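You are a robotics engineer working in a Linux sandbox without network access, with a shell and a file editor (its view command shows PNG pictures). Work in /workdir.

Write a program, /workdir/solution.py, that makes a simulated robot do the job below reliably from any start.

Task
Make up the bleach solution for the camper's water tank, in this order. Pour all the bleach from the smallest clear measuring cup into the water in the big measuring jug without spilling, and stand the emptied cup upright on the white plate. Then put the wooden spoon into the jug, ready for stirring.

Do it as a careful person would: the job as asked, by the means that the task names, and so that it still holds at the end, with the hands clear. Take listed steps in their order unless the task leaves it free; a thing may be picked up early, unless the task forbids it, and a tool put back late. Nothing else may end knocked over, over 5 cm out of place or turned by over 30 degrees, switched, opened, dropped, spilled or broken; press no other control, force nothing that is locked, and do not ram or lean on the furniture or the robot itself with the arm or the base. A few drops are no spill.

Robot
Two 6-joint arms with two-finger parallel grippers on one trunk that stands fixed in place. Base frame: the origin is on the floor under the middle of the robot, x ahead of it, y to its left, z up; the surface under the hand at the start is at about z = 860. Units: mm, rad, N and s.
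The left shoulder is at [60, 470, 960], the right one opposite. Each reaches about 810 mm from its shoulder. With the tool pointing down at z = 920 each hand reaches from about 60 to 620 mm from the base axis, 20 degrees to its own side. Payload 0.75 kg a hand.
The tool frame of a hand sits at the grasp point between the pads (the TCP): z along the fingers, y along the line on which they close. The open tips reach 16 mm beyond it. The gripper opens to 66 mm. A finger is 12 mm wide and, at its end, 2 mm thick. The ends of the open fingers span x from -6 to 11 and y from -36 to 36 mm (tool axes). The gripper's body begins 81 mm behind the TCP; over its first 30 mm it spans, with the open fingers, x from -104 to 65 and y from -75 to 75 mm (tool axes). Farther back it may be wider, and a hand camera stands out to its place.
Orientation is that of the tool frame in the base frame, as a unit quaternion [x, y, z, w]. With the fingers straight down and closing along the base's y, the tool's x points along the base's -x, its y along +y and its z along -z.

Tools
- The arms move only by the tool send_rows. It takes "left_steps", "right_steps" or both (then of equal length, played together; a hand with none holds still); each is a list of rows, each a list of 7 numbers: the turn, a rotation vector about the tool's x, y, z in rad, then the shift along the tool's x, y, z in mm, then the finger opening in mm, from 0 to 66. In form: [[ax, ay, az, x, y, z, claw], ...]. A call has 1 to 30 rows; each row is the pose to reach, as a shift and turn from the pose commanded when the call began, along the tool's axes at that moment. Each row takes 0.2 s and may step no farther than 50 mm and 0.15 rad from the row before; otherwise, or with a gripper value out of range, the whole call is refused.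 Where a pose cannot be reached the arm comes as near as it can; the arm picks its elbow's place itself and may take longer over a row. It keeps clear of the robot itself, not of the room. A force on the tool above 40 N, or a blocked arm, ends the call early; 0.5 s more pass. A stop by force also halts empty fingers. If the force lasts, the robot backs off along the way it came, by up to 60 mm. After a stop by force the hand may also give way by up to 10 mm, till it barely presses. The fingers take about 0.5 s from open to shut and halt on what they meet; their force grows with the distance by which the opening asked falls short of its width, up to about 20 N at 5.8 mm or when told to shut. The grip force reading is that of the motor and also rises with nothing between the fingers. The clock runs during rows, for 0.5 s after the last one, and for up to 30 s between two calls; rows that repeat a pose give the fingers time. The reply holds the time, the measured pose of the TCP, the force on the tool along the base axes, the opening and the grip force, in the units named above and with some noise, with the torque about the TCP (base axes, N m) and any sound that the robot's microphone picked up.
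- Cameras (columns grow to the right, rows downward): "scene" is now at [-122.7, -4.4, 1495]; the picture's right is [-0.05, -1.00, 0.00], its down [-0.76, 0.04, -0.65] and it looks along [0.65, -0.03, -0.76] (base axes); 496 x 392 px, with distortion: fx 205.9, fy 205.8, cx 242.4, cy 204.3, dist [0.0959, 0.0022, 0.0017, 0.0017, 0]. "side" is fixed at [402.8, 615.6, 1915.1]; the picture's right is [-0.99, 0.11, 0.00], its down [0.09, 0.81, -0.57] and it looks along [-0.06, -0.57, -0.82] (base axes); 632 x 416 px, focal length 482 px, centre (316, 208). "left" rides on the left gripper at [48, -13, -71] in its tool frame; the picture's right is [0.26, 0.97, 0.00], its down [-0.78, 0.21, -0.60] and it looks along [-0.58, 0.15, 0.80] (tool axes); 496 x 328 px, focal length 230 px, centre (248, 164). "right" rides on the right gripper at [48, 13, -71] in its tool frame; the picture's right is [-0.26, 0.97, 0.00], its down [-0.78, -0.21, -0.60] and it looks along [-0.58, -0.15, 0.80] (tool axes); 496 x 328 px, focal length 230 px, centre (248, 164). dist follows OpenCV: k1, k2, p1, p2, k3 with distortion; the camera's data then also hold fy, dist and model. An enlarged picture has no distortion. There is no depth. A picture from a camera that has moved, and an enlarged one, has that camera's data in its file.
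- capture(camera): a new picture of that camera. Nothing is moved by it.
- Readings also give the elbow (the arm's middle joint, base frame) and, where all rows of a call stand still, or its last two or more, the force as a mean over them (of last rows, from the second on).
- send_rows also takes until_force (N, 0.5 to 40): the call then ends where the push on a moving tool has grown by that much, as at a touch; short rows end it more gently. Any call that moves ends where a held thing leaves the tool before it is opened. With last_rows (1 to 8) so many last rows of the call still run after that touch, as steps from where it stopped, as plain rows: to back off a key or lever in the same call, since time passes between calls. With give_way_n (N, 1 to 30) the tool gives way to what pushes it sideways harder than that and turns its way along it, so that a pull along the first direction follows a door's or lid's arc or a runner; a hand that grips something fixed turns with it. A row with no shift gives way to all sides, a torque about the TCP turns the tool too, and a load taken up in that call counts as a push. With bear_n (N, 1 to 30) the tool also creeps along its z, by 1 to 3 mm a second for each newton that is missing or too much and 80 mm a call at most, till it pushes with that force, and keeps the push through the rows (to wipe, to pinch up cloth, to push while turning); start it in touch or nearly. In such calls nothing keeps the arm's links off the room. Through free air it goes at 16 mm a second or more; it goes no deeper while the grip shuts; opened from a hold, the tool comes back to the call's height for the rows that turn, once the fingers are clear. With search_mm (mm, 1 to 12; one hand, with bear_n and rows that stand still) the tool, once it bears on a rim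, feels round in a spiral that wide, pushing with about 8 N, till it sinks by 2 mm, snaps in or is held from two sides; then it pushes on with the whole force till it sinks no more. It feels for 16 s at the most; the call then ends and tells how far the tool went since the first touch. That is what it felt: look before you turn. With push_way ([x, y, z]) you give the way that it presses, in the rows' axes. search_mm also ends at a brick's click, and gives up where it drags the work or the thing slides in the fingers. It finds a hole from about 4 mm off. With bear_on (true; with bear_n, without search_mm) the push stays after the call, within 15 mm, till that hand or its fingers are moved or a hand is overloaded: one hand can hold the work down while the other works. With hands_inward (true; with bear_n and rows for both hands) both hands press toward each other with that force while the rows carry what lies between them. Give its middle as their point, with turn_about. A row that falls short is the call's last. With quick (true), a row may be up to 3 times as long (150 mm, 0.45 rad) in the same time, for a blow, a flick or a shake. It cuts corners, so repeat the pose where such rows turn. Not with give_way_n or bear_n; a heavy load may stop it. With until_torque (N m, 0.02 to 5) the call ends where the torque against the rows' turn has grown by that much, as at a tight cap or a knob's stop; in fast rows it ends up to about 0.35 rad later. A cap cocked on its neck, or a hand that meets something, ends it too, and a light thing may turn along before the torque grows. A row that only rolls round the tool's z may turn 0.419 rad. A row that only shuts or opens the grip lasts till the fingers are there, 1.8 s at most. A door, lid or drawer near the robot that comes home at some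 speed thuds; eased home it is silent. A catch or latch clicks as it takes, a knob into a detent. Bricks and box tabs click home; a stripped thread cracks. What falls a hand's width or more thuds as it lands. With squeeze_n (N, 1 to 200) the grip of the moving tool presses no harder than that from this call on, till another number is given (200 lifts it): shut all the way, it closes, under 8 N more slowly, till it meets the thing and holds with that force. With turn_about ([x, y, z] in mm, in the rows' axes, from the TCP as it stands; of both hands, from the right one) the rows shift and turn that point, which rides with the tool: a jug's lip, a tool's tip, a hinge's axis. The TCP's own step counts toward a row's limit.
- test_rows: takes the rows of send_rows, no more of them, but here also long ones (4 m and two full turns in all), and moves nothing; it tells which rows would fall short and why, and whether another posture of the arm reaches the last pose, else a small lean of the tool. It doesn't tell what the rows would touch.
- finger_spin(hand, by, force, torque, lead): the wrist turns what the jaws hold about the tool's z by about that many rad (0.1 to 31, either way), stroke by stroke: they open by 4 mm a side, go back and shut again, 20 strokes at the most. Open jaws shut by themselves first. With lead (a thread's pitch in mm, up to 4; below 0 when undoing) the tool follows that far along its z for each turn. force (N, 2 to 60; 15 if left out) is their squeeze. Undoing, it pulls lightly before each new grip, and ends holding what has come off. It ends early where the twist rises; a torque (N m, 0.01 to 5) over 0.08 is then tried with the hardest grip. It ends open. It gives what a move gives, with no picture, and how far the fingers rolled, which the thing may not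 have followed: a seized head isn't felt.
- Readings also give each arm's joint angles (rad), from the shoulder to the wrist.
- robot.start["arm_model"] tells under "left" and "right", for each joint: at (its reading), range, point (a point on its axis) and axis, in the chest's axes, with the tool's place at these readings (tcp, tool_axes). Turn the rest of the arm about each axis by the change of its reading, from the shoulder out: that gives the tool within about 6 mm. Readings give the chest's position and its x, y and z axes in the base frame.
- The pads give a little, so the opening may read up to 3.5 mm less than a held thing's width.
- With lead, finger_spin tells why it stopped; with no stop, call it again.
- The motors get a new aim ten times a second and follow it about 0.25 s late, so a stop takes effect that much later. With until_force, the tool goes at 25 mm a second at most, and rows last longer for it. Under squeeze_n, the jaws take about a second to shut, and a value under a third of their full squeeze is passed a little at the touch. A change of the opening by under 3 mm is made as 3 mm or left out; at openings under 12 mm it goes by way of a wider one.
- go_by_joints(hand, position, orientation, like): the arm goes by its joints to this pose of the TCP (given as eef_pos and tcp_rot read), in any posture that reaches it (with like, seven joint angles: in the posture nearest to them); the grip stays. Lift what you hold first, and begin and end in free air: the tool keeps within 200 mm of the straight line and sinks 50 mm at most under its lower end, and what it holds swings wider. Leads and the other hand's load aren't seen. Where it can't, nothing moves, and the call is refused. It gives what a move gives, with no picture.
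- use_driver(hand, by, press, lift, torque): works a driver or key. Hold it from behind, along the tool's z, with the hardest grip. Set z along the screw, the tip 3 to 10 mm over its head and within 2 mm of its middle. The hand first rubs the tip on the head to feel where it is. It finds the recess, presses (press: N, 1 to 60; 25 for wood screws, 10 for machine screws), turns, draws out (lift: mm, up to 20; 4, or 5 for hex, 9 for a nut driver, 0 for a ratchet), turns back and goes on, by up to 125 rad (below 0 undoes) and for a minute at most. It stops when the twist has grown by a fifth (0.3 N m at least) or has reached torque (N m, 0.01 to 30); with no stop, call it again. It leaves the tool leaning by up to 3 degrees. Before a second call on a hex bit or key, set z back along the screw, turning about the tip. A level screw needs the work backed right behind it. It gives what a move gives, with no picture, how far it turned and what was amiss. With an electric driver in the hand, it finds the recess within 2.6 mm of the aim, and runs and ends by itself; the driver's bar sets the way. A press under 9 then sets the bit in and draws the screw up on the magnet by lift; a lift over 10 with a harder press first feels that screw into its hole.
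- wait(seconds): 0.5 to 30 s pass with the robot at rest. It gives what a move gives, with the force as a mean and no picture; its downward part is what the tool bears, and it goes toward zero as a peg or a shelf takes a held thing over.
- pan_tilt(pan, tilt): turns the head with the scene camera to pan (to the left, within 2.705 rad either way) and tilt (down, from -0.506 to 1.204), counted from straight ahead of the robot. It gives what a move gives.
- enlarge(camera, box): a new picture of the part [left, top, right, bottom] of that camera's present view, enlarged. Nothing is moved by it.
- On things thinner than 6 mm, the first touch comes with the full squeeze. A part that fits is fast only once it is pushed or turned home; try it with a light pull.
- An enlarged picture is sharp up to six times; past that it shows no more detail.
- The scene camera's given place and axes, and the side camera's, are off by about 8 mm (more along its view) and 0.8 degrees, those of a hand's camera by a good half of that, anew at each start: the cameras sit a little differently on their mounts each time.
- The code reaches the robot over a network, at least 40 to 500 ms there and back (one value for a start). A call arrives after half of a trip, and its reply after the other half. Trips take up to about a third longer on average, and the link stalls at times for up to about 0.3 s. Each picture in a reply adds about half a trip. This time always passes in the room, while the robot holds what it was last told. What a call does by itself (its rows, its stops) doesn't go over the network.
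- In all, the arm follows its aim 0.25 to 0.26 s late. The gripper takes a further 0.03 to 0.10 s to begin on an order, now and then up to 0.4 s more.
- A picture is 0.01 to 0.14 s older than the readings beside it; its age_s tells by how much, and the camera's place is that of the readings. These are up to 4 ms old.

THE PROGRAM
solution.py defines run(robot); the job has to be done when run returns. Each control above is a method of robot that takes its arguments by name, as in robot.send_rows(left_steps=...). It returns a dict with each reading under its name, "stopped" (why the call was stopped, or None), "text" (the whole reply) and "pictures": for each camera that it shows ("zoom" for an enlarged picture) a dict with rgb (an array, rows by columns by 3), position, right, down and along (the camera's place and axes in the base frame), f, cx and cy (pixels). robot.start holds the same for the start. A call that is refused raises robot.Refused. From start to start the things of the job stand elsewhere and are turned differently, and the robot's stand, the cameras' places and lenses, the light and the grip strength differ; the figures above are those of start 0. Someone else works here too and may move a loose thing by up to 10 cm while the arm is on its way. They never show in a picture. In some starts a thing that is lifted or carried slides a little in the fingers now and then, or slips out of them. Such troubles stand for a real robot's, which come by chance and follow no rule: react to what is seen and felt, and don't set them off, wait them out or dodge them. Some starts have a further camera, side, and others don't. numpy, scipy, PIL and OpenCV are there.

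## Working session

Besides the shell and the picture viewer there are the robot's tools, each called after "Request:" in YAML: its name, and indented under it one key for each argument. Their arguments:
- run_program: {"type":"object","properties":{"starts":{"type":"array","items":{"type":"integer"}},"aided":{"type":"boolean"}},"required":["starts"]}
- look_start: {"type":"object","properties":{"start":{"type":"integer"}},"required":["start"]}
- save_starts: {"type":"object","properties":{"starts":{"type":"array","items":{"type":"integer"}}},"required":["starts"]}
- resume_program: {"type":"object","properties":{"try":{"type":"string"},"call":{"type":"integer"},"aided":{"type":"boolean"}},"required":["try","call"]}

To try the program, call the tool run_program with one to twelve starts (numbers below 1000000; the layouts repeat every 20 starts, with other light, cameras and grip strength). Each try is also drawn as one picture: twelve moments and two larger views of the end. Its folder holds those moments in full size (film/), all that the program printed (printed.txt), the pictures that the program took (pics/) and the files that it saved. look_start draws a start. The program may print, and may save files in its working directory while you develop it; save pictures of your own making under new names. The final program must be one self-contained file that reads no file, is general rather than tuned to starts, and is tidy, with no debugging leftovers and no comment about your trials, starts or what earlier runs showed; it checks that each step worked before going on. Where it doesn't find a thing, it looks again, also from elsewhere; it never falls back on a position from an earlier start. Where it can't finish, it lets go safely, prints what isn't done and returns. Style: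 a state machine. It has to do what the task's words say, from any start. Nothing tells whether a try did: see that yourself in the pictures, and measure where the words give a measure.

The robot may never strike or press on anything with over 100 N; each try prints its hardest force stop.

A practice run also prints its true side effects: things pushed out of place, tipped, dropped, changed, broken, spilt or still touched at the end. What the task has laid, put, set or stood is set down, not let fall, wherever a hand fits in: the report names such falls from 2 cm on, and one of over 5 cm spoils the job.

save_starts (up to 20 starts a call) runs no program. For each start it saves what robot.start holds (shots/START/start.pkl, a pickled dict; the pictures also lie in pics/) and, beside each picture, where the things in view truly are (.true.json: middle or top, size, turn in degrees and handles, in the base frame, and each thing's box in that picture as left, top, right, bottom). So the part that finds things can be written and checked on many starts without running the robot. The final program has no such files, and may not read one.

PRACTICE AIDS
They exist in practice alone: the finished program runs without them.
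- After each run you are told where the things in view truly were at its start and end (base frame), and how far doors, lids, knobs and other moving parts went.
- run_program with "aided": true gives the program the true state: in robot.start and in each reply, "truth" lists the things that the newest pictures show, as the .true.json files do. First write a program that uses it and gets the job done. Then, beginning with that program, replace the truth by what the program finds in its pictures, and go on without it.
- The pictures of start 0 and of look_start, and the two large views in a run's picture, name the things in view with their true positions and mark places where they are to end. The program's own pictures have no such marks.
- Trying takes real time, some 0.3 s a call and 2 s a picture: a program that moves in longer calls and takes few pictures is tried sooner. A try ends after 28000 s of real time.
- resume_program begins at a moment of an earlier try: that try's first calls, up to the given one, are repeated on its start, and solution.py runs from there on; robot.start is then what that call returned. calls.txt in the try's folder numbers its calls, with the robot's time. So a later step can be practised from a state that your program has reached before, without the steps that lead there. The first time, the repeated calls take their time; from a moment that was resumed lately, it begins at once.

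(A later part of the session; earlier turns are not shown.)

```bash
cd /workdir && cat src/25_sight.py
```

```text
# ---------------------------------------------------------------------------- sight

SEEN, MOVED, MISSING, HIDDEN = "seen", "moved", "missing", "hidden"
SURE = {"cup": (0.7, 110), "jug": (0.62, 220), "plate": (0.8, 220), "spoon": (0.66, 110),
        "spoon's end": (0.66, 110)}
SOMEONES_REACH = 130.0          # how far from its known place a resting thing is looked for
JOINT_DOUBT = DEG * np.array([1.0, 1.0, 1.0, 2.5, 2.5, 3.0])       # of the readings, uncalibrated
PINCH = (2.0, 0.0, 9.0)         # where the fingertips hold the spoon's handle, in the tool frame

Region = namedtuple("Region", "x y")            # of the counter: the least and the most of each


def corners(region):
    return np.stack(options(region.x, region.y, [COUNTER_Z, COUNTER_Z + 60]), -1)


def sigmas(x, y, z, *degrees):
    return np.array([x, y, z, *np.multiply(degrees, DEG)])


def camera_pose(picture):
    pose = shift(*picture["position"])
    axes = np.array([picture["right"], picture["down"], picture["along"]]).T
    pose[:3, :3] = Rotation.from_matrix(axes).as_matrix()
    return pose


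def middle(name):
    """The pose of a thing's middle in its own frame."""
    return shift(SPOON_LENGTH / 2 if name == "spoon" else 0.0)


def pinch(name, hold):
    """The pose, in the tool frame, about which a held thing may turn in the fingers."""
    if name == "cup":
        return np.eye(4)
    return hold @ shift(spot(inverse(hold) @ shift(*PINCH))[X], 0, HANDLE_RADIUS)


def hull_points(name):
    """For each part of a thing, points round its two ends."""
    ring = np.array([(np.cos(angle), np.sin(angle), 0) for angle in np.arange(16) * np.pi / 8])
    return [apply(frame, np.vstack([foot * ring, rim * ring + [0, 0, 1]])) for frame, foot, rim in SHAPES[name]]


def around(points, radius):
    return (points[..., None, :] + radius * np.vstack([np.eye(3), -np.eye(3)])).reshape(-1, 3)


def peaks(merits, poses, count):
    """The best few poses that are not close to a better one."""
    marks = apply(poses, np.array([[0.0, 0, 0], [0, 0, 60], [150, 0, 0]]))
    found = []
    while len(found) < count and merits.max() > 0:
        found.append(poses[merits.argmax()])
        merits = np.where(norm(marks - marks[merits.argmax()]).max(-1) < 22, 0, merits)
    return found


class Sight:
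    """What the pictures tell of the things, the cameras and the arms.

    It is a Kalman filter whose state has a row of six small corrections for each camera's
    mount, for each arm's joint readings and for each thing's pose.
    """
    ROWS = {name: row for row, name in enumerate(
        ["scene", "right", "left", "right joints", "left joints", "cup", "jug", "plate", "spoon"])}

    def __init__(self, robot, arms):
        self.robot, self.arms = robot, arms
        self.lenses = dict(robot.start["pictures"])
        self.mounts = {arm: inverse(arm.forward(arm.reading)) @ camera_pose(self.lenses[arm.hand]) for arm in arms}
        self.postures = {arm: arm.reading for arm in arms}
        self.anchors = {}               # name: (the arm that holds it or None, pivot, pose from there)
        self.yaws = DEG * np.arange(0, 360, 4)
        self.yaw_votes = np.zeros(len(self.yaws))
        self.state = np.zeros((len(self.ROWS), 6))
        self.covariance = np.eye(self.state.size)
        self.reset("scene", sigmas(7, 7, 9, 0.6, 0.6, 0.6))
        for arm in arms:
            self.reset(arm.hand, sigmas(3.5, 3.5, 4.5, 0.4, 0.4, 0.4))
            self.reset(f"{arm.hand} joints", JOINT_DOUBT)

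    # -- the filter

    def block(self, name):
        return slice(6 * self.ROWS[name], 6 * self.ROWS[name] + 6)

    def reset(self, name, spread):
        self.state[self.ROWS[name]] = 0
        self.covariance[self.block(name)] = self.covariance[:, self.block(name)] = 0
        self.loosen(name, spread)

    def loosen(self, name, spread):
        self.covariance[self.block(name), self.block(name)] += np.diag(spread**2)

    def absorb(self, match, predict, limit=np.inf):
        """Correct the state by a match, unless that is more of a surprise than the limit."""
        root = np.linalg.cholesky(self.covariance + 1e-12 * np.eye(self.state.size))

        def moved(units):
            return self.state + (root @ units).reshape(self.state.shape)

        seen = match.pose
        units = np.zeros(self.state.size)
        twists = 1e-3 * np.eye(6) * [1, 1, 1, 0.01, 0.01, 0.01]
        misfit = match.edges.misfit(seen)
        slopes = np.array([(match.edges.misfit(seen @ screw(six)) - misfit) / six.sum() for six in twists]).T
        for _ in range(2):
            off = [unscrew(inverse(seen) @ predict(moved(units + nudge)))
                   for nudge in np.vstack([0 * units, 0.01 * np.eye(len(units))])]
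            gains = slopes @ (np.array(off[1:]) - off[0]).T / 0.01
            errors = misfit + slopes @ off[0] - gains @ units
            information = np.eye(len(units)) + gains.T @ gains
            units = -np.linalg.solve(information, gains.T @ errors)
        surprise = norm(units) ** 2 + norm(errors + gains @ units) ** 2 - norm(misfit) ** 2
        if surprise > limit:
            return False
        self.state = moved(units)
        self.covariance = root @ np.linalg.solve(information, root.T)
        for arm in self.arms:
            arm.offset = self.state[self.ROWS[f"{arm.hand} joints"]].copy()
        return True

    def tool(self, arm, state):
        return arm.forward(arm.reading + state[self.ROWS[f"{arm.hand} joints"]]) if arm else np.eye(4)

    def mount(self, arm, state):
        return self.mounts[arm] @ screw(state[self.ROWS[arm.hand]])

    def eye(self, arm, picture, state):
        """The true pose of an arm's camera, or else of the head's."""
        if arm:
            return self.tool(arm, state) @ self.mount(arm, state)
        return camera_pose(picture) @ screw(state[self.ROWS["scene"]])

    def pose(self, name, state=None):
        state = self.state if state is None else state
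        arm, pivot, rest = self.anchors[name]
        return self.tool(arm, state) @ pivot @ screw(state[self.ROWS[name]]) @ rest

    # -- what is where

    def put(self, name, pose, doubt=20.0):
        """Take a thing to rest at about this pose."""
        self.anchors[name] = None, pose @ middle(name), inverse(middle(name))
        self.reset(name, sigmas(doubt, doubt, 0.7, 0.3, 0.3, 8 if name == "spoon" else 0.1))

    def take(self, name, arm, hold):
        """Take a thing to be in a hand, at about this pose in the tool frame but centred by the fingers."""
        axis = hold[:3, X if name == "spoon" else Z]
        level = screw(np.append([0, 0, 0], np.cross(axis, axis * [1, 0, 1]))) @ hold
        hold = shift(y=-spot(level)[Y]) @ level
        self.anchors[name] = arm, pinch(name, hold), inverse(pinch(name, hold)) @ hold
        self.reset(name, sigmas(8, 1.5, 8, 3, 10, 3) if name == "cup" else sigmas(8, 1, 1.5, 8, 10, 2))

    def forget(self, name):
        self.anchors.pop(name, None)

    def holder(self, name):
        return self.anchors[name][0] if name in self.anchors else None

    def hold(self, name):
        return inverse(self.holder(name).tool) @ self.pose(name)

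    @property
    def things(self):
        """The poses of the things that rest somewhere."""
        found = {name: self.pose(name) for name, (arm, _, _) in self.anchors.items() if not arm}
        for name, yaw in {"cup": 0.0, "plate": 0.0, "jug": self.yaws[self.yaw_votes.argmax()]}.items():
            if name in found:
                found[name] = shift(*spot(found[name])) @ turn(Z, yaw)
        return found

    # -- looking

    def turn_head(self, pan, tilt):
        self.robot.pan_tilt(pan=pan, tilt=tilt)
        self.lenses["scene"] = self.robot.capture(camera="scene")["pictures"]["scene"]

    def picture(self, arm, points):
        """An enlarged picture, by an arm's camera or else the head's, that just holds the points."""
        camera = arm.hand if arm else "scene"
        lens = self.lenses[camera]
        seen = apply(inverse(self.eye(arm, lens, self.state)), points)
        rays = seen[:, :2] / np.maximum(seen[:, 2:], 10)
        rays *= 1 + lens.get("dist", [0])[0] * np.minimum(norm(rays), 1.5)[:, None] ** 2
        pixels = rays * lens["f"] + [lens["cx"], lens["cy"]]
        size = np.array(lens["rgb"].shape[1::-1])
        low, high = np.clip(pixels.min(0), 0, size), np.clip(pixels.max(0), 0, size)
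        half = size / 2 * np.clip(((high - low) / size).max(), 1 / 6, 1)
        centre = np.clip((low + high) / 2, half, size - half)
        box = np.round(np.append(centre - half, centre + half)).astype(int)
        return self.robot.enlarge(camera=camera, box=box.tolist())["pictures"]["zoom"]

    def look(self, names, arm=None):
        """Look again at known things; tells for each whether it is SEEN, MOVED, MISSING or HIDDEN."""
        points = [around(apply(self.pose(name), part), 70 if self.holder(name) else SOMEONES_REACH)
                  for name in names for part in hull_points(name)]
        if arm:
            points.append(around(spot(arm.tool), 70))
        picture = self.picture(arm, np.vstack(points))
        view = self.prepare(picture, arm)
        return {name: self.find(view, picture, arm, name, *self.guesses(name, arm)) for name in names}

    def prepare(self, picture, arm):
        """The view of a picture; the fingers in it calibrate the mount of a hand's camera."""
        view = View(picture)
        for each in self.arms:
            travel = np.abs(each.reading - self.postures[each]).max()
            self.loosen(f"{each.hand} joints", DEG * np.sqrt(travel) * np.array([0.15, 0.2, 0.2, 0.35, 0.35, 0.35]))
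            self.postures[each] = each.reading
        doubt = np.sqrt(np.trace(self.covariance[self.block(arm.hand), self.block(arm.hand)])) if arm else 0
        if doubt > 1.5 and arm.gap > SPOON_GAP - 4 and all(holder is not arm for holder, _, _ in self.anchors.values()):
            view.hide_behind([])
            loops = finger_outline(arm.gap)
            poses = inverse(self.mount(arm, self.state)) @ shift(*options(*[np.arange(-10, 11, 2.5)] * 3))
            pose = poses[view.rate("fingers", apply(poses[:, None], loops), 3.0).merit.argmax()]
            match = view.fit("fingers", lambda eye: loops, pose, pose, sigmas(3, 3, 3, 0.4, 0.4, 0.4))
            if match.rating.passes(0.7, 80):
                self.absorb(match, lambda state: inverse(self.mount(arm, state)), 25)
        return view

    def guesses(self, name, arm):
        """Poses in which an arm's camera, or else the head's, may see a known thing, and their spacing."""
        holder, pose = self.holder(name), self.pose(name)
        if not holder:
            offsets = np.arange(-SOMEONES_REACH, SOMEONES_REACH + 1, 6.5)
            x, y, yaw = options(offsets, offsets, DEG * np.arange(-30, 31, 5) if name == "spoon" else [0.0])
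            return pose @ middle(name) @ shift(x, y) @ turn(Z, yaw) @ inverse(middle(name)), 6.5
        if name == "cup":
            x, z, angle = options(np.arange(-24, 25, 4), np.arange(-24, 25, 4), DEG * np.arange(-32, 33, 4))
            return holder.tool @ shift(x, 0, z) @ turn(Y, angle) @ self.hold(name), 4.0
        # The spoon slides and tips in the fingers; seen from afar, the hand itself may be off as well.
        slid, angle, off = options(np.arange(-48, 49, 6), DEG * np.arange(-36, 37, 2), [0] if arm else np.arange(-30, 31, 6))
        pivot = holder.tool @ pinch(name, self.hold(name))
        across = np.cross(pose[:3, X], spot(pivot) - self.lenses["scene"]["position"])
        return shift(*np.outer(across / norm(across), off)) @ pivot @ turn(Y, angle) @ shift(slid) @ inverse(pivot) @ pose, 5.0

    def occluders(self, arm, to_camera, but):
        """Convex bodies (points and depth, in the camera's frame) that may hide a thing."""
        poses = {name: self.pose(name) for name in self.anchors if name not in (but, "plate")}
        if "jug" in poses and but != "jug handle":
            poses["jug handle"] = self.things["jug"]
        parts = [apply(pose, part) for name, pose in poses.items() for part in hull_points(name)]
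        for each in self.arms:
            if each is not arm:
                centres, radii = each.balls(each.joints, each.gap)
                parts += [around(centre, 1.3 * radius + 6) for centre, radius in zip(centres, radii)]
        bodies = [(apply(to_camera, part), apply(to_camera, part)[:, Z].mean()) for part in parts]
        if arm and self.holder(but) is not arm:
            finger = np.vstack([finger_corners(arm.gap, back) for back in (0.0, 72.0)])
            bodies += [(apply(to_camera @ arm.tool, finger * [1, side, 1]), 0.0) for side in (-1, 1)]
        return bodies

    def find(self, view, picture, arm, name, guesses, step):
        """Find a thing in a view, where it is expected or else among the guesses."""
        to_camera = inverse(self.eye(arm, picture, self.state))
        view.hide_behind(self.occluders(arm, to_camera, name))
        holder = self.holder(name)

        def fitted(pose):
            if holder:
                tool = to_camera @ holder.tool
                pivot = tool @ pinch(name, inverse(tool) @ pose)
                slack = sigmas(8, 3, 8, 4, 10, 4) if name == "cup" else sigmas(8, 3, 3, 8, 6, 3)
            else:
                pivot, slack = pose @ middle(name), sigmas(12, 12, 8, 2, 2, 5 if name == "spoon" else 0.1)
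            return view.fit(name, lambda eye: outline(name, eye), pivot, pose, slack)

        def predict(state):
            return inverse(self.eye(arm, picture, state)) @ self.pose(name, state)

        guesses = to_camera @ guesses
        matches = [fitted(pose) for pose in peaks(view.merits(name, guesses, step), guesses, 3)]
        known = fitted(predict(self.state)) if name in self.anchors else None
        clear = [match for match in matches if match.rating.passes(*SURE[name])]
        best = max(clear, key=lambda match: match.rating.merit, default=None)
        if known and (not best or known.rating.merit > 0.85 * best.rating.merit - 5):
            best = known
        if known:
            self.loosen(name, sigmas(1.5, 0, 0.7, 0, 1.5, 0) if holder else sigmas(0.7, 0.7, 0, 0, 0, 0.3 * (name == "spoon")))
        if known and best.rating.passes(0.48, 40) and self.absorb(best, predict, 20):
            result = SEEN
        elif best and best.rating.passes(*SURE[name]):
            if holder and not arm:
                self.loosen(f"{holder.hand} joints", JOINT_DOUBT / 2)
            self.replace(name, inverse(to_camera) @ best.pose)
            self.absorb(best, predict)
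            result = MOVED
        else:
            return HIDDEN if known and known.rating.seen < 0.55 * known.rating.whole else MISSING
        if name == "jug":
            self.vote_on_yaw(view, arm, inverse(self.eye(arm, picture, self.state)), result)
        return result

    def replace(self, name, pose):
        """Start afresh with a thing that has turned up at about this pose."""
        holder = self.holder(name)
        if holder:
            hold = inverse(holder.tool) @ pose
            self.take(name, holder, hold if name == "cup" else shift(*PINCH - spot(pinch(name, hold))) @ hold)
        else:
            x, y, _ = spot(pose @ middle(name))
            on_plate = name == "cup" and "plate" in self.anchors and norm(spot(self.pose("plate"))[:2] - (x, y)) < 60
            self.put(name, shift(z=PLATE_FLOOR * on_plate) @ standing(x, y, heading(pose)) @ inverse(middle(name)), 40.0)

    def vote_on_yaw(self, view, arm, to_camera, result):
        """Weigh each way that the jug may be turned by what shows of its handle and spout."""
        jug = to_camera @ shift(*spot(self.pose("jug")))
        poses = (jug @ turn(Z, self.yaws))[:, None]
        play = np.array([-1.5, 0, 1.5]) * view.focal / norm(spot(jug))
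        spout, plain = (view.rate("jug", apply(poses, spout_outline(bulge)), 1.0, play) for bulge in (JUG_SPOUT, -1))
        view.hide_behind(self.occluders(arm, to_camera, "jug handle"))
        handle = view.rate("jug", apply(poses, outline("jug handle", spot(inverse(poses[:, 0])))), 1.0, play)
        self.yaw_votes *= 0.3 if result == MOVED else 1.0
        self.yaw_votes += handle.merit + 3 * (spout.merit - plain.merit)

    def survey(self, names, region, arm=None):
        """Search a region of the counter afresh for things."""
        picture = self.picture(arm, corners(region))
        view = self.prepare(picture, arm)
        for name in names:
            step, yaws = (11.0, DEG * np.arange(0, 360, 6)) if name == "spoon" else (6.0, [0.0])
            x, y, yaw = options(np.arange(*region.x, step), np.arange(*region.y, step), yaws)
            self.find(view, picture, arm, name, standing(x, y, yaw) @ inverse(middle(name)), step)

    def clutter(self, region):
        """Points (n, 3) of a region that are not on the stretch of plain counter round the spoon."""
        picture = self.picture(None, corners(region))
        view = View(picture)
        x, y = np.meshgrid(np.arange(*region.x, 4.0), np.arange(*region.y, 4.0), indexing="ij")
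        cells = spot(standing(x, y))
        tones = view.sample(view.tones, view.project(apply(inverse(self.eye(None, picture, self.state)), cells)))
        plain = norm(np.dstack(np.gradient(cv2.GaussianBlur(tones, (0, 0), 1.5), axis=(0, 1)))) < 0.03
        bridge = norm(cells - spot(self.pose("spoon") @ middle("spoon"))) < 30
        patches, _ = label(np.pad((plain | bridge)[1:-1, 1:-1], 1))
        return cells[~np.isin(patches, patches[bridge & (patches > 0)])]

    def sees_spoon_in_jug(self, arm=None):
        """Whether the spoon's handle is seen leaning on the jug's rim; if so, it is taken to be there."""
        name = "spoon's end"
        azimuth, slope = options(DEG * np.arange(0, 360, 4), DEG * np.arange(50, 75, 3))
        guesses = (self.things["jug"] @ turn(Z, azimuth) @ shift(JUG.rim - 9, 0, JUG.height) @ turn(Y, -slope)
                   @ shift((JUG_FLOOR - JUG.height) / np.sin(slope), 0, -HANDLE_RADIUS))
        picture = self.picture(arm, around(apply(guesses, hull_points(name)[0][::16]), 20))
        view = self.prepare(picture, arm)
        to_camera = inverse(self.eye(arm, picture, self.state))
        view.hide_behind(self.occluders(arm, to_camera, "spoon"))
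        guesses = to_camera @ guesses
        for pose in peaks(view.merits(name, guesses, 6.0), guesses, 3):
            match = view.fit(name, lambda eye: outline(name, eye), pose @ middle("spoon"), pose, sigmas(4, 3, 3, 1, 2, 2))
            if match.rating.passes(*SURE[name]):
                self.put("spoon", inverse(to_camera) @ match.pose)
                return True
        return False
```

```bash
cd /workdir && cat src/30_plan.py
```

```text
# ---------------------------------------------------------------------------- planning
# Every planner lists many ways to do its step and gives the one that costs least.

# Upright cylinders (x, y, radius, height) that enclose each thing, in its own frame.
BULK = {
    "cup": [(0, 0, CUP.rim, CUP.height)],
    "jug": [(0, 0, JUG.rim, JUG.height), (-58, 0, 15, JUG.height),
            (72, 0, 14, 140), (89, 0, 14, 138)],
    "plate": [(0, 0, PLATE_RADIUS, PLATE_RIM)],
    "spoon": [(42, 0, 36, 16)] + [(x, 0, 12, 12) for x in range(95, 300, 20)],
}
# Balls (x, y, z, radius) that enclose a carried thing, in its own frame.
LOAD = {
    "cup": np.array([(radius * np.cos(a), radius * np.sin(a), z, 2.0)
                     for radius, z in [(CUP.foot, 0), (24, 31), (CUP.rim, CUP.height)]
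                     for a in np.arange(8) * np.pi / 4]),
    "spoon": np.array([(22, 0, 8, 22), (55, 0, 8, 25)] + [(x, 0, 6, 8) for x in range(100, 300, 48)], float),
}
CUP_GRIP_HEIGHT, CUP_GRIP_DEPTH = 41.5, 5.0     # where the tool's axis meets the cup's; the TCP beyond
CARRY_Z = COUNTER_Z + JUG.height + 22           # of a carried thing's lowest point
POUR_TILT = 116 * DEG
STANDOFFS = (115.0, 50.0)                       # from which a thing is looked at before a grip
SPOON_GAP = 44.0                                # the opening round the handle
WIDE_GAP = {"cup": OPEN, "spoon": SPOON_GAP}
SPOON_BALANCE = 125.0                           # from the tip of the bowl
SPOON_SLOPE = 69 * DEG                          # at which it is stood in the jug


def obstacles(things, but=()):
    """Cylinders (x, y, radius, top) in the base frame round the things that stand about."""
    found = [(*spot(pose @ shift(x, y))[:2], radius, spot(pose @ shift(x, y))[Z] + height)
             for name, pose in things.items() if name not in but
             for x, y, radius, height in BULK[name]]
    return np.array(found).reshape(-1, 4)


def clearance(centres, radii, cylinders):
    """The least room between balls (..., n, 3) and cylinders."""
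    room = np.full(centres.shape[:-2], np.inf)
    for x, y, radius, top in cylinders:
        aside = np.hypot(centres[..., X] - x, centres[..., Y] - y) - radius
        above = centres[..., Z] - top
        outside = np.hypot(np.maximum(aside, 0), np.maximum(above, 0))
        room = np.minimum(room, (outside + np.minimum(np.maximum(aside, above), 0) - radii).min(-1))
    return room


def tightness(room):
    return np.where(room > 3, 0.04 * np.maximum(28 - room, 0) ** 2, np.inf)


def path_cost(arm, paths, gap, cylinders, depth, load=None):
    """The cost of joint paths (n, steps, 6).

    `load` is a carried thing's name and its pose in the tool frame.  Bottles and other things
    stand at the back of the counter, so the arm should stay high or this side of x = `depth`.
    """
    cost = arm.strain(paths)
    live = np.flatnonzero(np.isfinite(cost))
    centres, radii = arm.balls(paths[live], gap)
    floor = np.where(centres[..., X] - radii < 200, COUNTER_Z + 60, COUNTER_Z)
    room = np.minimum(clearance(centres, radii, cylinders),
                      (centres[..., Z] - radii - floor)[..., 6:].min(-1))
    back = np.minimum(centres[..., X] + radii - depth, COUNTER_Z + 220 - centres[..., Z] + radii).max(-1)
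    if load is not None:
        name, hold = load
        hold = np.broadcast_to(hold, cost.shape + (4, 4))[live, None]
        centres = apply(arm.forward(paths[live]) @ hold, LOAD[name][:, :3])
        room = np.minimum(room, clearance(centres, LOAD[name][:, 3], cylinders))
        back = np.maximum(back, (centres[..., X] - depth - 40).max(-1))
    cost[live] += tightness(room.min(-1)) + 0.15 * np.maximum(back.max(-1), 0)
    return cost


def cheapest(cost, what):
    if not np.isfinite(cost).any():
        raise Setback(f"there is no clear way to {what}")
    return int(np.argmin(cost))


def joint_line(start, end, count=14):
    return start[..., None, :] + span(count)[:, None] * (end - start)[..., None, :]


def backed(tool, distance):
    return tool @ shift(z=-np.asarray(distance))


def cup_grip(azimuth, pitch):
    """The tool's pose in the cup's frame."""
    return shift(z=CUP_GRIP_HEIGHT) @ aimed(azimuth, pitch) @ shift(z=CUP_GRIP_DEPTH)


def plan_cup_grip(arm, things):
    """The grip, in the cup's frame, from which it can be poured and set down."""
    x, y, z = spot(things["cup"])
    pitches = DEG * np.array([30, 35, 41, 48])
    later = []
    for pitch in pitches:
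        hold = inverse(cup_grip(0.0, pitch))
        later.append(pour_ways(arm, things, hold)[1].min() + set_down_ways(arm, things, hold)[1].min())
    azimuth, which = options(arm.bearing((x, y)) + DEG * np.arange(-80, 81, 5), range(len(pitches)))
    grips = (shift(x, y, z) @ cup_grip(azimuth, pitches[which]))[:, None]
    around = obstacles(things, but=["cup"])
    approach = arm.solve(backed(grips, STANDOFFS[0] * span(6)))
    lift = arm.solve(shift(z=(CARRY_Z - z) * span(8)) @ grips)
    cost = (path_cost(arm, approach, OPEN, around, x + 70) + np.array(later)[which]
            + path_cost(arm, lift, 50.0, around, x + 70) / 2)
    best = cheapest(cost, "take the cup")
    return cup_grip(azimuth[best], pitches[which[best]])


def pour_ways(arm, things, hold):
    """Joint paths that tip the held cup over the jug, and their costs.

    The hand rolls about its own axis and flattens a little.  The cup's lip stays over the
    jug's mouth, as low as the cup and the gripper allow.
    """
    centre = spot(things["jug"])
    bearing = arm.bearing(centre)
    aside, way, eased, last_pitch, short = (value[:, None] for value in options(
        DEG * np.arange(-45, 46, 9), [-1, 1], DEG * np.array([0, 7, 13]), DEG * np.array([3, 11, 19, 27]), [0, 10, 19, 27]))
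    up = hold[:3, Z]
    first_pitch, first_roll = np.arcsin(-up[Z]), np.arctan2(up[Y], -up[X])
    full = (np.cos(POUR_TILT) - np.sin(first_pitch) * np.sin(last_pitch)) / (np.cos(first_pitch) * np.cos(last_pitch))
    part = 0.01 + 0.99 * span(18)
    pitch = last_pitch + (first_pitch - eased - last_pitch) * np.maximum(1 - 1.6 * part, 0)
    tools = aimed(bearing + aside, pitch, first_roll + way * part * np.arccos(np.maximum(full, -1)))
    cups = tools @ hold
    downhill = np.arctan2(-cups[..., 2, Y], -cups[..., 2, X])
    downhill[:, :3] = downhill[:, 3:4]
    lips = spot(cups @ turn(Z, downhill) @ shift(CUP.rim, 0, CUP.height))
    flow = heading(cups, Z)
    flow[:, :3] = flow[:, 3:4]
    behind = 10 * np.cos(np.minimum(lean(cups), np.pi / 2) - 0.5)
    target = np.stack(np.broadcast_arrays(centre[X] - short * np.cos(bearing) - behind * np.cos(flow),
                                          centre[Y] - short * np.sin(bearing) - behind * np.sin(flow),
                                          centre[Z] + JUG.height), -1)
    tools[..., :3, 3] = target - lips
    hand = hand_balls(50.0)
    centres = np.concatenate([apply(tools, hand[:, :3]), apply(tools @ hold, LOAD["cup"][:, :3])], -2)
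    radii = np.append(hand[:, 3], LOAD["cup"][:, 3]) + 15
    rise = np.zeros(tools.shape[:2])
    for x, y, radius, top in obstacles({"jug": things["jug"]}):
        outside = np.maximum(np.hypot(centres[..., X] - x, centres[..., Y] - y) - radius, 0)
        need = top + np.sqrt(np.maximum(radii**2 - outside**2, 0)) - centres[..., Z]
        rise = np.maximum(rise, np.where(outside < radii, need, 0).max(-1))
    rise = np.maximum(rise, uniform_filter1d(maximum_filter1d(rise, 2, axis=1), 3, axis=1))
    paths = arm.solve(shift(z=rise) @ tools)
    cost = (path_cost(arm, paths, 50.0, obstacles(things, but=["cup", "jug"]), centre[X] + 90)
            + 0.02 * short[:, 0] ** 2 + 20 * eased[:, 0] + 0.3 * rise[:, 4:].mean(1)
            + np.where(full[:, 0] < -0.97, np.inf, 0))
    return paths, cost


def set_down_ways(arm, things, hold):
    """Tool poses that stand the held cup on the middle of the plate, and their costs."""
    x, y, z = spot(things["plate"])
    azimuth = arm.bearing((x, y)) + DEG * np.arange(-70, 71, 5)
    tools = shift(x, y, z + PLATE_FLOOR) @ turn(Z, azimuth - heading(inverse(hold), Z)) @ inverse(hold)
    around = obstacles(things, but=["cup", "plate"])
    descent = arm.solve(shift(z=(CARRY_Z - z) * span(8)) @ tools[:, None])
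    retreat = arm.solve(backed(tools[:, None], 90 * span(4)))
    cost = (path_cost(arm, descent, 50.0, around, x + 70) + path_cost(arm, retreat, OPEN, around, x + 70)
            + 2 * np.abs(azimuth - arm.bearing((x, y))))
    return tools, cost


def spoon_grip(along, slant, flip):
    """The tool's pose in the spoon's frame: tips just bearing on the counter, either side of the handle."""
    height = FINGER_REACH * np.cos(slant) + 6 * np.abs(np.sin(slant)) - 4
    return shift(along + (height - HANDLE_RADIUS) * np.tan(slant), 0, height) @ aimed(0.0, np.pi / 2 + slant, flip)


def spoon_in_jug(jug, azimuth, roll):
    """The spoon's pose with its tip on the jug's floor and its handle close to the rim."""
    return (shift(*spot(jug)) @ turn(Z, azimuth) @ shift(-16, 0, JUG_FLOOR + 4)
            @ turn(Y, -SPOON_SLOPE) @ turn(X, roll) @ shift(z=-HANDLE_RADIUS))


def dip_ways(arm, things, holds):
    """Joint paths that lower the spoon into the jug, for each hold and each way to lean it."""
    which, azimuth, roll = options(range(len(holds)), DEG * np.arange(0, 360, 24), DEG * np.arange(0, 360, 24))
    tools = spoon_in_jug(things["jug"], azimuth, roll) @ inverse(holds)[which]
    rise = CARRY_Z - COUNTER_Z - JUG_FLOOR
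    descent = arm.solve(shift(z=rise * span(4)[::-1]) @ tools[:, None])
    retreat = arm.solve(backed(tools[:, None], 60 * span(2)))
    cost = path_cost(arm, np.concatenate([descent, retreat], 1), SPOON_GAP,
                     obstacles(things, but=["spoon"]), spot(things["jug"])[X] + 120)
    hiding = np.maximum(tools[:, X, Z] - 0.5, 0)        # the hand is between the head and the spoon
    return which, azimuth, roll, descent[:, 0], cost + 12 * hiding


def carry_spoon_cost(arm, things, starts, ends, holds):
    """The cost of swinging the spoon by the joints from over the counter to over the jug."""
    paths = joint_line(starts, ends)
    depth = max(spot(things["jug"])[X], spot(things.get("spoon", things["jug"]))[X]) + 120
    cost = path_cost(arm, paths, 12.0, obstacles(things, but=["spoon"]), depth, ("spoon", holds))
    lowest = apply(arm.forward(paths) @ holds[:, None], LOAD["spoon"][:, :3])[..., Z].min((-1, -2))
    return cost + tightness(lowest - COUNTER_Z - 40) + np.nansum(np.abs(ends - starts), -1)


def spoon_grip_ways(arm, things, places):
    """Grips at those places along the handle, the joints after lifting, and their costs."""
    along, slant, flip = options(places, DEG * np.array([-42, -30, -15, 0, 15, 30]), [0, np.pi])
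    grips = spoon_grip(along, slant, flip)
    tools = (things["spoon"] @ grips)[:, None]
    around = obstacles(things, but=["spoon"])
    depth = spot(things["spoon"] @ shift(np.mean(places)))[X] + 100
    lift = arm.solve(shift(z=np.append(0, 40 + 180 * span(5))) @ tools)
    cost = (path_cost(arm, arm.solve(backed(tools, STANDOFFS[0] * span(4))), SPOON_GAP, around, depth)
            + path_cost(arm, lift[:, :2], SPOON_GAP, around, depth) + 0.08 * (along - places[0]) + 12 * slant**2)
    return grips, lift, cost


def plan_spoon_grip(arm, things):
    """The grip, in the spoon's frame, from which it can be stood in the jug, and its cost."""
    grips, lift, cost = spoon_grip_ways(arm, things, [205, 235, 262])
    cost += path_cost(arm, lift, SPOON_GAP, obstacles(things, but=["spoon"]), np.inf) / 2
    live = np.flatnonzero(np.isfinite(cost))
    if not len(live):
        return None, np.inf
    which, _, _, tops, dips = dip_ways(arm, things, inverse(grips[live]))
    which = live[which]
    total = cost[which] + dips
    few = np.argsort(total + np.abs(tops - lift[which, -1]).sum(-1))[:300]
    total = total[few] + carry_spoon_cost(arm, things, lift[which[few], -1], tops[few], inverse(grips[which[few]]))
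    return grips[which[few[np.argmin(total)]]], total.min()


def spoon_moves(arm, things, holds, goals):
    """Joint paths that carry the spoon low over the counter to goal poses, and their costs."""
    start = things["spoon"] @ shift(SPOON_BALANCE)
    goals = (goals @ shift(SPOON_BALANCE))[:, None]
    part = span(10)
    swing = np.angle(np.exp(1j * (heading(goals) - heading(start))))
    places = spot(start) + part[:, None] * (spot(goals) - spot(start))
    spoons = standing(places[..., X], places[..., Y], heading(start) + part * swing) @ shift(-SPOON_BALANCE, 0, 35)
    paths = arm.solve(spoons @ inverse(holds)[:, None])
    depth = apply(things["spoon"], LOAD["spoon"][:, :3])[:, X].max() - 30
    cost = path_cost(arm, paths, SPOON_GAP, obstacles(things, but=["spoon"]), depth, ("spoon", holds))
    return paths, cost + 3 * np.abs(swing[:, 0]) + 0.03 * norm(spot(goals[:, 0]) - spot(start))


def plan_spoon_fetch(arm, things, clutter):
    """A grip and a new place on the counter for a spoon that lies too awkwardly to be used."""
    grips, _, cost = spoon_grip_ways(arm, things, [105, 135, 165, 200, 240])
    cheapest(cost, "take the spoon")
    live = np.argsort(cost)[:min(8, np.isfinite(cost).sum())]
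    x, y, _ = spot(things["spoon"] @ shift(SPOON_BALANCE))
    dx, dy, yaw = options(np.arange(-200, 41, 40), np.arange(-120, 161, 40), DEG * np.arange(0, 360, 30))
    goals = standing(x + dx, y + dy, yaw) @ shift(-SPOON_BALANCE)
    clutter = clutter[clearance(clutter[:, None], 0.0, obstacles({"spoon": things["spoon"]})) > 18]
    goals = goals[cKDTree(clutter).query(apply(goals, LOAD["spoon"][:, :3]))[0].min(-1) > 26]
    which, goal = options(live, np.arange(len(goals)))
    total = cost[which] + spoon_moves(arm, things, inverse(grips[which]), goals[goal])[1]
    best, least, tried = None, np.inf, set()
    for index in np.argsort(total):
        if total[index] + 8 >= least or len(tried) == 60:
            break
        if goal[index] not in tried:
            tried.add(goal[index])
            whole = total[index] + plan_spoon_grip(arm, {**things, "spoon": goals[goal[index]]})[1]
            if whole < least:
                best, least = index, whole
    if best is None:
        raise Setback("there is no bare place to which the spoon can be fetched")
    return grips[which[best]], goals[goal[best]]


def plan_travel(arm, things, goal):
    """A joint path for the empty hand to a tool pose, over the things where they are in the way."""
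    def ways_up(tool):
        inward = (arm.shoulder - spot(tool)) * [1, 1, 0]
        rise, pull = options([0, 70, 140, 220], [0, 0.12, 0.25])
        steps = span(5)[:, None] * (np.outer(pull, inward) + np.outer(rise, [0, 0, 1]))[:, None]
        return arm.solve(shift(*np.moveaxis(steps, -1, 0)) @ tool)

    out, back = ways_up(arm.tool), ways_up(goal)[:, ::-1]
    first, last = options(np.arange(len(out)), np.arange(len(back)))
    paths = np.concatenate([out[first], joint_line(out[first, -1], back[last, 0]), back[last]], 1)
    cost = (path_cost(arm, paths[:, 3:], arm.claw, obstacles(things), spot(goal)[X] + 120)
            + 0.01 * norm(np.diff(spot(arm.forward(paths)), axis=1)).sum(1))
    return paths[cheapest(np.nan_to_num(cost, nan=np.inf, posinf=np.inf), "move the hand")]


def plan_viewpoint(arm, things, target, attempt):
    """A tool pose high above the things from which the hand's camera sees a point."""
    aside, pitch, height = options(DEG * np.arange(-60, 61, 15), DEG * np.array([55, 65, 75, 85]), [230, 270])
    tools = aimed(arm.bearing(target) + aside, pitch)
    gaze = tools[:, :3, :3] @ [-0.08, 0, 1]
    tools[:, :3, 3] = target + gaze * (height / gaze[:, Z])[:, None]
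    wish = DEG * [0, 45, -45][attempt % 3]
    cost = (path_cost(arm, arm.solve(tools)[:, None], OPEN, obstacles(things) + [0, 0, 30, 30], target[X] + 70)
            + 4 * np.abs(aside - wish) + 6 * np.abs(pitch - 72 * DEG) + 0.01 * height)
    return tools[cheapest(cost, "look from above")]



def plan_put_back(arm, things, name, hold, origin):
    """A clear place at or near where a held thing was taken from, and a joint path to above it."""
    dx, dy = options([0, -20, 20, -40, 40], [0, -20, 20, -40, 40])
    tools = shift(dx, dy) @ origin @ inverse(hold)
    descents = arm.solve(shift(z=(CARRY_Z + 10 - COUNTER_Z) * span(6)[::-1]) @ tools[:, None])
    cost = path_cost(arm, descents, WIDE_GAP[name], obstacles(things), np.inf, (name, hold))
    best = cheapest(cost + 0.3 * np.hypot(dx, dy), f"put the {name} back")
    top = descents[best, 0]
    across = arm.solve(line(arm.tool, arm.forward(top))) if name == "cup" else joint_line(arm.joints, top)
    return tools[best] @ hold, np.vstack([across, descents[best, 1:-1]])


def plan_lift(arm, name, hold):
    """A joint path straight up till a held thing clears the others, and on to where the arm is at ease.

    On the second leg the cup is brought upright.
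    """
    lowest = apply(arm.tool @ hold, LOAD[name][:, :3])[:, Z].min()
    clear = end = shift(z=max(CARRY_Z - 10 - lowest, 0)) @ arm.tool
    if name == "cup":
        righting = screw(np.append([0, 0, 0], np.cross((clear @ hold)[:3, Z], [0, 0, 1])))
        end = shift(*spot(clear)) @ righting @ shift(*-spot(clear)) @ clear
    part, pull = options([1.0, 0.5], [0.0, 0.05, 0.1, 0.2])
    rise = part * np.maximum(CARRY_Z + (10 if name == "cup" else 50) - max(lowest, CARRY_Z - 10), 0)
    inward = arm.shoulder - spot(end)
    ends = shift(pull * inward[X], pull * inward[Y], rise) @ end
    cost = arm.strain(arm.solve(ends)[:, None]) + 60 * pull - 8 * part
    return arm.solve(np.vstack([line(arm.tool, clear, 8)[1:], line(clear, ends[np.argmin(cost)], 6)[1:]]))


def park_pose(arm):
    return shift(arm.shoulder[X] + 240, arm.shoulder[Y], COUNTER_Z + 320) @ aimed(0.0, np.pi / 2)
```

```bash
cd /workdir && cat src/40_job.py
```

```text
# ---------------------------------------------------------------------------- the job

Step = namedtuple("Step", "state thing target words")
STEPS = [
    Step("pour", "cup", "jug", "pour the bleach into the jug"),
    Step("stand_cup", "cup", "plate", "stand the emptied cup on the plate"),
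    Step("dip_spoon", "spoon", "jug", "put the spoon into the jug"),
    Step("stand_cup", "cup", "plate", "make sure that the cup still stands on the plate"),
]
THINGS = ["plate", "jug", "cup", "spoon"]
RIGHT_HALF, LEFT_HALF = Region((230, 760), (-560, 130)), Region((230, 760), (-130, 560))
HELD_GAP = {"cup": (41.0, 52.0), "spoon": (6.0, 16.0)}
EASY = 45.0                     # the cost up to which the spoon is used from where it lies
MOST_FETCHES, MOST_SETBACKS = 5, 12


def apart(name, first, second):
    """How far a thing, or else either end of the spoon, is from where it was."""
    ends = np.array([[0.0, 0, 0], 2 * spot(middle(name))])
    return norm(apply(first, ends) - apply(second, ends)).max()


class Job:
    """The state machine: each state is a method that does one step and returns the next state.

    A state that fails raises a Setback, which leads to `recover` and from there to `decide`.
    """

    def __init__(self, robot):
        self.robot = robot
        self.arms = [Arm(robot, "right"), Arm(robot, "left")]
        self.sight = Sight(robot, self.arms)
        self.to_do = list(STEPS)
        self.mistaken = set()           # things that were not where the head's camera had seen them
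        self.planned = {}               # where the things were when the present move was planned
        self.arm = None                 # the arm that last took a thing
        self.origin = None              # where it took it from
        self.snags = 0                  # setbacks since then
        self.fetches = 0

    def run(self):
        state, setbacks = self.prepare, 0
        while state:
            try:
                state = state()
            except Exception as setback:
                print(f"Setback in {state.__name__}: {setback}.")
                setbacks += 1
                state = self.recover if setbacks < MOST_SETBACKS else self.give_up

    # -- states

    def prepare(self):
        self.sight.turn_head(0.0, 0.75)
        for arm in self.arms:
            arm.swing(arm.solve(park_pose(arm)))
        return self.decide

    def decide(self):
        """Go on with the first step that is still to do."""
        self.planned = {}
        if not self.to_do:
            print("Done: the bleach is in the jug, the cup is on the plate and the spoon is in the jug.")
            return None
        step = self.to_do[0]
        if self.lacking():
            return self.locate
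        if self.sight.holder(step.thing):
            return getattr(self, step.state)
        if step.thing == "spoon":
            return self.check_spoon if lean(self.things["spoon"]) > 30 * DEG else self.take_spoon
        return self.check_cup if step.target == "plate" and self.cup_is_on_plate() else self.take_cup

    def locate(self):
        """Search the counter for what is lacking: with the head, then from above with the hands."""
        if self.lacking() == ["spoon"] and self.to_do[0].thing == "spoon":
            self.sight.sees_spoon_in_jug()
        self.survey({"plate", "jug", "cup"} - self.mistaken, RIGHT_HALF)
        self.survey({"jug", "spoon"} - self.mistaken, LEFT_HALF)
        for attempt in range(2):
            for arm in sorted(self.arms, key=lambda arm: (arm.side > 0) != ("spoon" in self.lacking())):
                if not self.load(arm):
                    self.search_from_above(arm, attempt)
            for region in (RIGHT_HALF, LEFT_HALF):
                self.survey(THINGS, region)
        if self.lacking():
            print(f"The {' and the '.join(self.lacking())} cannot be found.")
            return self.give_up
        return self.decide

    def take_cup(self):
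        arm = self.arm_for("cup", "plate")
        self.inspect(arm, ["cup", "jug", "plate"])
        self.take("cup", arm, plan_cup_grip(arm, self.things))
        self.measure_hold("cup")
        return self.decide

    def pour(self):
        """Tip the cup over the jug in stages, measuring both anew before each."""
        arm = self.lift("cup")
        self.confirm(["jug"], None, arm)
        self.planned = self.things
        paths, costs = pour_ways(arm, self.things, self.sight.hold("cup"))
        way = cheapest(costs, "pour")
        path = paths[way]
        arm.slide(arm.forward(path[0]), speed=120)
        try:
            for stage in np.split(np.arange(len(path)), [1, 7, 13]):
                self.confirm(["jug", "cup"], arm, None, hidden_will_do=True)
                fresh = pour_ways(arm, self.things, self.sight.hold("cup"))[0][way]
                arm.move(fresh[stage], speed=100)
                path[stage] = fresh[stage]
            self.confirm(["cup"], arm, None)
            if lean(self.sight.pose("cup")) < 100 * DEG:
                raise Setback("the cup is not tipped far enough")
            self.robot.wait(seconds=2.5)
            self.to_do.pop(0)
        finally:
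            arm.move(path[norm(path - arm.joints).argmin()::-1], speed=200)
        return self.decide

    def stand_cup(self):
        arm = self.lift("cup")
        self.confirm(["plate"], None, arm)
        self.planned = self.things
        tools, costs = set_down_ways(arm, self.things, self.sight.hold("cup"))
        way = cheapest(costs, "set the cup down")
        arm.slide(shift(z=CARRY_Z - COUNTER_Z) @ tools[way])
        for height in (35.0, -3.0):
            self.confirm(["plate", "cup"], arm, None, hidden_will_do=True)
            tool = set_down_ways(arm, self.things, self.sight.hold("cup"))[0][way]
            arm.slide(shift(z=height) @ tool, speed=120 if height > 0 else 50, learn=height > 0)
        self.let_go("cup", shift(*spot(self.sight.pose("cup"))[:2], COUNTER_Z + PLATE_FLOOR))
        return self.decide

    def check_cup(self):
        """See the cup stand upright on the plate."""
        arm = self.arm_for("cup", "plate")
        eyes = [None, arm] if self.is_parked(arm) else [arm]
        if not any(self.watch(["cup", "plate"], eye) == SEEN for eye in eyes):
            self.inspect(arm, ["cup", "plate"])
        if not self.cup_is_on_plate():
            raise Setback("the cup does not stand on the plate")
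        self.park(arm)
        self.to_do.pop(0)
        return self.decide

    def take_spoon(self):
        arm = self.arm_for("spoon")
        self.inspect(arm, ["spoon", "jug"])
        grip, cost = plan_spoon_grip(arm, self.things)
        if cost > EASY * (1 + self.fetches):
            return self.fetch_spoon if self.fetches < MOST_FETCHES else self.give_up
        self.take("spoon", arm, grip)
        return self.decide

    def fetch_spoon(self):
        """Lay a spoon whose handle is out of easy reach on a better place."""
        self.fetches += 1
        arm = self.arm_for("spoon")
        self.park(arm)
        grip, place = plan_spoon_fetch(arm, self.things, self.sight.clutter(LEFT_HALF if arm.side > 0 else RIGHT_HALF))
        self.take("spoon", arm, grip)
        paths, costs = spoon_moves(arm, {**self.things, "spoon": self.origin}, self.sight.hold("spoon")[None], place[None])
        arm.move(paths[cheapest(costs, "carry the spoon")], speed=120)
        self.lay_down("spoon", place)
        return self.decide

    def dip_spoon(self):
        """Turn the spoon bowl down, lower it into the jug and let it lean on the rim."""
        arm = self.lift("spoon")
        self.confirm(["jug"], None, arm)
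        self.planned = self.things
        hold = self.sight.hold("spoon")
        _, azimuth, roll, tops, costs = dip_ways(arm, self.things, hold[None])
        costs += carry_spoon_cost(arm, self.things, arm.joints, tops, np.broadcast_to(hold, costs.shape + (4, 4)))
        way = cheapest(costs, "bring the spoon over the jug")
        arm.move(joint_line(arm.joints, tops[way]), speed=180)
        for height in (CARRY_Z - COUNTER_Z - JUG_FLOOR, 45.0, 0.0):
            self.confirm(["spoon", "jug"], None, arm, hidden_will_do=not height)
            self.confirm(["jug"], None, hidden_will_do=True)
            tool = spoon_in_jug(self.things["jug"], azimuth[way], roll[way]) @ inverse(self.sight.hold("spoon"))
            arm.slide(shift(z=height) @ tool, speed=80, within=5 if height > 100 else None, learn=height > 100)
        tip = spot(self.sight.pose("spoon")) - spot(self.things["jug"])
        if norm(tip[:2]) > JUG.foot or tip[Z] > JUG_FLOOR + 25:
            raise Setback("the spoon is not down in the jug")
        self.let_go("spoon", self.sight.pose("spoon"))
        return self.decide

    def check_spoon(self):
        """See the spoon stand in the jug; if it does not, see whether it lies on the counter."""
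        for attempt in range(4):
            if attempt:
                rim = spot(self.things["jug"] @ shift(z=JUG.height))
                self.travel(self.arm, plan_viewpoint(self.arm, self.things, rim, attempt - 1))
            seen = self.sight.sees_spoon_in_jug(self.arm)
            self.park(self.arm)
            self.watch(["jug"])
            if seen or self.sight.sees_spoon_in_jug():
                self.to_do.pop(0)
                return self.decide
        self.sight.forget("spoon")
        for region in (LEFT_HALF, RIGHT_HALF):
            self.survey(["spoon"], region)
        return self.give_up if self.lacking() else self.decide

    def recover(self):
        """Note what has left the fingers, and bring both arms out of the way."""
        for arm in self.arms:
            self.clear(arm, keep=self.snags < 2)
            if not self.load(arm):
                arm.swing(arm.solve(park_pose(arm)))
        self.snags += 1
        return self.decide

    def give_up(self):
        for arm in self.arms:
            try:
                self.clear(arm, keep=False)
            except Exception as setback:
                print(f"The {arm.hand} hand could not be cleared: {setback}.")
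        print("Not done:", "; ".join(step.words for step in self.to_do))
        return None

    # -- knowing

    @property
    def things(self):
        return self.sight.things

    def lacking(self):
        """The things that the steps still to do need and whose places are not known."""
        needed = {name for step in self.to_do for name in (step.thing, step.target)}
        return [name for name in THINGS if name in needed and name not in self.sight.anchors]

    def load(self, arm):
        return next((name for name in HELD_GAP if self.sight.holder(name) is arm), None)

    def grips(self, name, arm):
        return HELD_GAP[name][0] < arm.gap < HELD_GAP[name][1]

    def is_parked(self, arm):
        return norm(spot(arm.tool) - spot(park_pose(arm))) < 60

    def arm_for(self, *names):
        """The arm on whose side these things are."""
        aside = sum(spot(self.things[name] @ middle(name))[Y] for name in names)
        return max(self.arms, key=lambda arm: arm.side * aside)

    def cup_is_on_plate(self):
        return norm(spot(self.things["cup"]) - spot(self.things["plate"])) < 45

    # -- looking

    def survey(self, names, region, arm=None):
        names = [name for name in self.lacking() if name in names]
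        if names:
            self.sight.survey(names, region, arm)

    def search_from_above(self, arm, attempt):
        for x, y in [(480, 100 * arm.side), (480, 350 * arm.side)]:
            if self.lacking():
                self.travel(arm, plan_viewpoint(arm, self.things, np.array([x, y, COUNTER_Z + 50]), attempt))
                self.survey(THINGS, Region((x - 250, x + 250), (y - 260, y + 260)), arm)
        self.park(arm)

    def watch(self, names, arm=None):
        """Look at things, again and again while one is on the move; tells how the first was found."""
        for _ in range(5):
            found = self.sight.look(names, arm)
            if MOVED not in found.values():
                break
        return found[names[0]]

    def confirm(self, names, *eyes, hidden_will_do=False):
        """See the first thing with one of these cameras, and that nothing has moved since the planning."""
        results = set()
        for eye in eyes:
            if SEEN not in results:
                results.add(self.watch(names, eye))
        if SEEN not in results and not (hidden_will_do and results == {HIDDEN}):
            if not self.sight.holder(names[0]):
                self.sight.forget(names[0])
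            raise Setback(f"the {names[0]} is not seen where it was")
        for name, pose in self.things.items():
            if apart(name, pose, self.planned.get(name, pose)) > 25:
                raise Setback(f"the {name} has moved")

    def measure_hold(self, name):
        """See how a thing sits in the fingers: the cup from close by, the long spoon from afar."""
        if name == "cup" or self.watch([name]) != SEEN:
            self.watch([name], self.sight.holder(name))

    def inspect(self, arm, names):
        """Look at things from above the first, from other sides too if it is not seen."""
        name = names[0]
        for attempt in range(3):
            self.travel(arm, plan_viewpoint(arm, self.things, spot(self.things[name] @ middle(name)), attempt))
            if self.watch(names, arm) == SEEN:
                return
        self.sight.forget(name)
        self.mistaken.add(name)
        raise Setback(f"the {name} is not seen where it was")

    # -- moving

    def travel(self, arm, tool):
        arm.move(plan_travel(arm, self.things, tool), speed=220)

    def park(self, arm):
        if not self.is_parked(arm):
            self.travel(arm, park_pose(arm))
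        if arm.claw != OPEN:
            arm.grip(OPEN)

    def take(self, name, arm, grip):
        """Bring the fingers round a thing in stages, correcting by a picture at each, and close them."""
        self.planned = self.things
        arm.claw = WIDE_GAP[name]
        self.travel(arm, backed(self.things[name] @ grip, STANDOFFS[0]))
        self.confirm([name, "jug"], arm, None)
        for distance in (STANDOFFS[1], 0.0):
            for tolerance in (5, 7, 11):
                arm.slide(backed(self.things[name] @ grip, distance), speed=100 if distance else 60,
                          learn=distance > 0 or name == "cup")
                self.confirm([name], arm, None)
                if norm((spot(arm.tool) - spot(backed(self.things[name] @ grip, distance)))[:2]) < tolerance:
                    break
            else:
                raise Setback(f"the fingers do not get to the {name}")
        self.arm, self.origin, self.snags = arm, self.things[name], 0
        if name == "spoon":             # take the weight off the fingertips, so that they can slide
            arm.slide(shift(z=0.7) @ arm.tool, learn=False)
        hold = inverse(arm.tool) @ self.origin
        arm.grip(SHUT)
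        if not self.grips(name, arm):
            raise Setback(f"the fingers missed the {name}")
        self.sight.take(name, arm, hold)

    def lift(self, name):
        """Raise a held thing above the others, the cup upright; gives the arm that holds it."""
        arm = self.sight.holder(name)
        arm.move(plan_lift(arm, name, self.sight.hold(name)), speed=100)
        if not self.grips(name, arm):
            raise Setback(f"the {name} has left the fingers")
        self.measure_hold(name)
        return arm

    def lay_down(self, name, place):
        arm = self.sight.holder(name)
        self.measure_hold(name)
        arm.slide(shift(z=-3) @ place @ inverse(self.sight.hold(name)), speed=60, learn=False)
        self.let_go(name, place)

    def let_go(self, name, place):
        arm = self.sight.holder(name)
        arm.grip(WIDE_GAP[name])
        self.sight.put(name, place, 8.0)
        arm.slide(backed(arm.tool, 90 if name == "cup" else 60), speed=90)

    def clear(self, arm, keep):
        """Take an arm out of the way; what it holds is kept, or else put back where it was."""
        name = self.load(arm)
        if name and self.grips(name, arm):
            self.lift(name)
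            if keep:
                inward = (arm.shoulder - spot(arm.tool)) * [1, 1, 0]
                arm.slide(shift(*inward * np.clip(1 - 450 / norm(inward), 0, 0.25)) @ arm.tool, speed=120)
                return
            place, path = plan_put_back(arm, self.things, name, self.sight.hold(name), self.origin)
            arm.move(path, speed=120)
            self.lay_down(name, place)
        else:
            self.sight.forget(name)
            if arm.claw == SHUT:
                arm.grip(SPOON_GAP if arm.gap < SPOON_GAP - 10 else OPEN)
            if spot(arm.tool)[Z] < CARRY_Z:
                arm.slide(backed(arm.tool, 70), speed=90)
        self.park(arm)


def run(robot):
    Job(robot).run()
```

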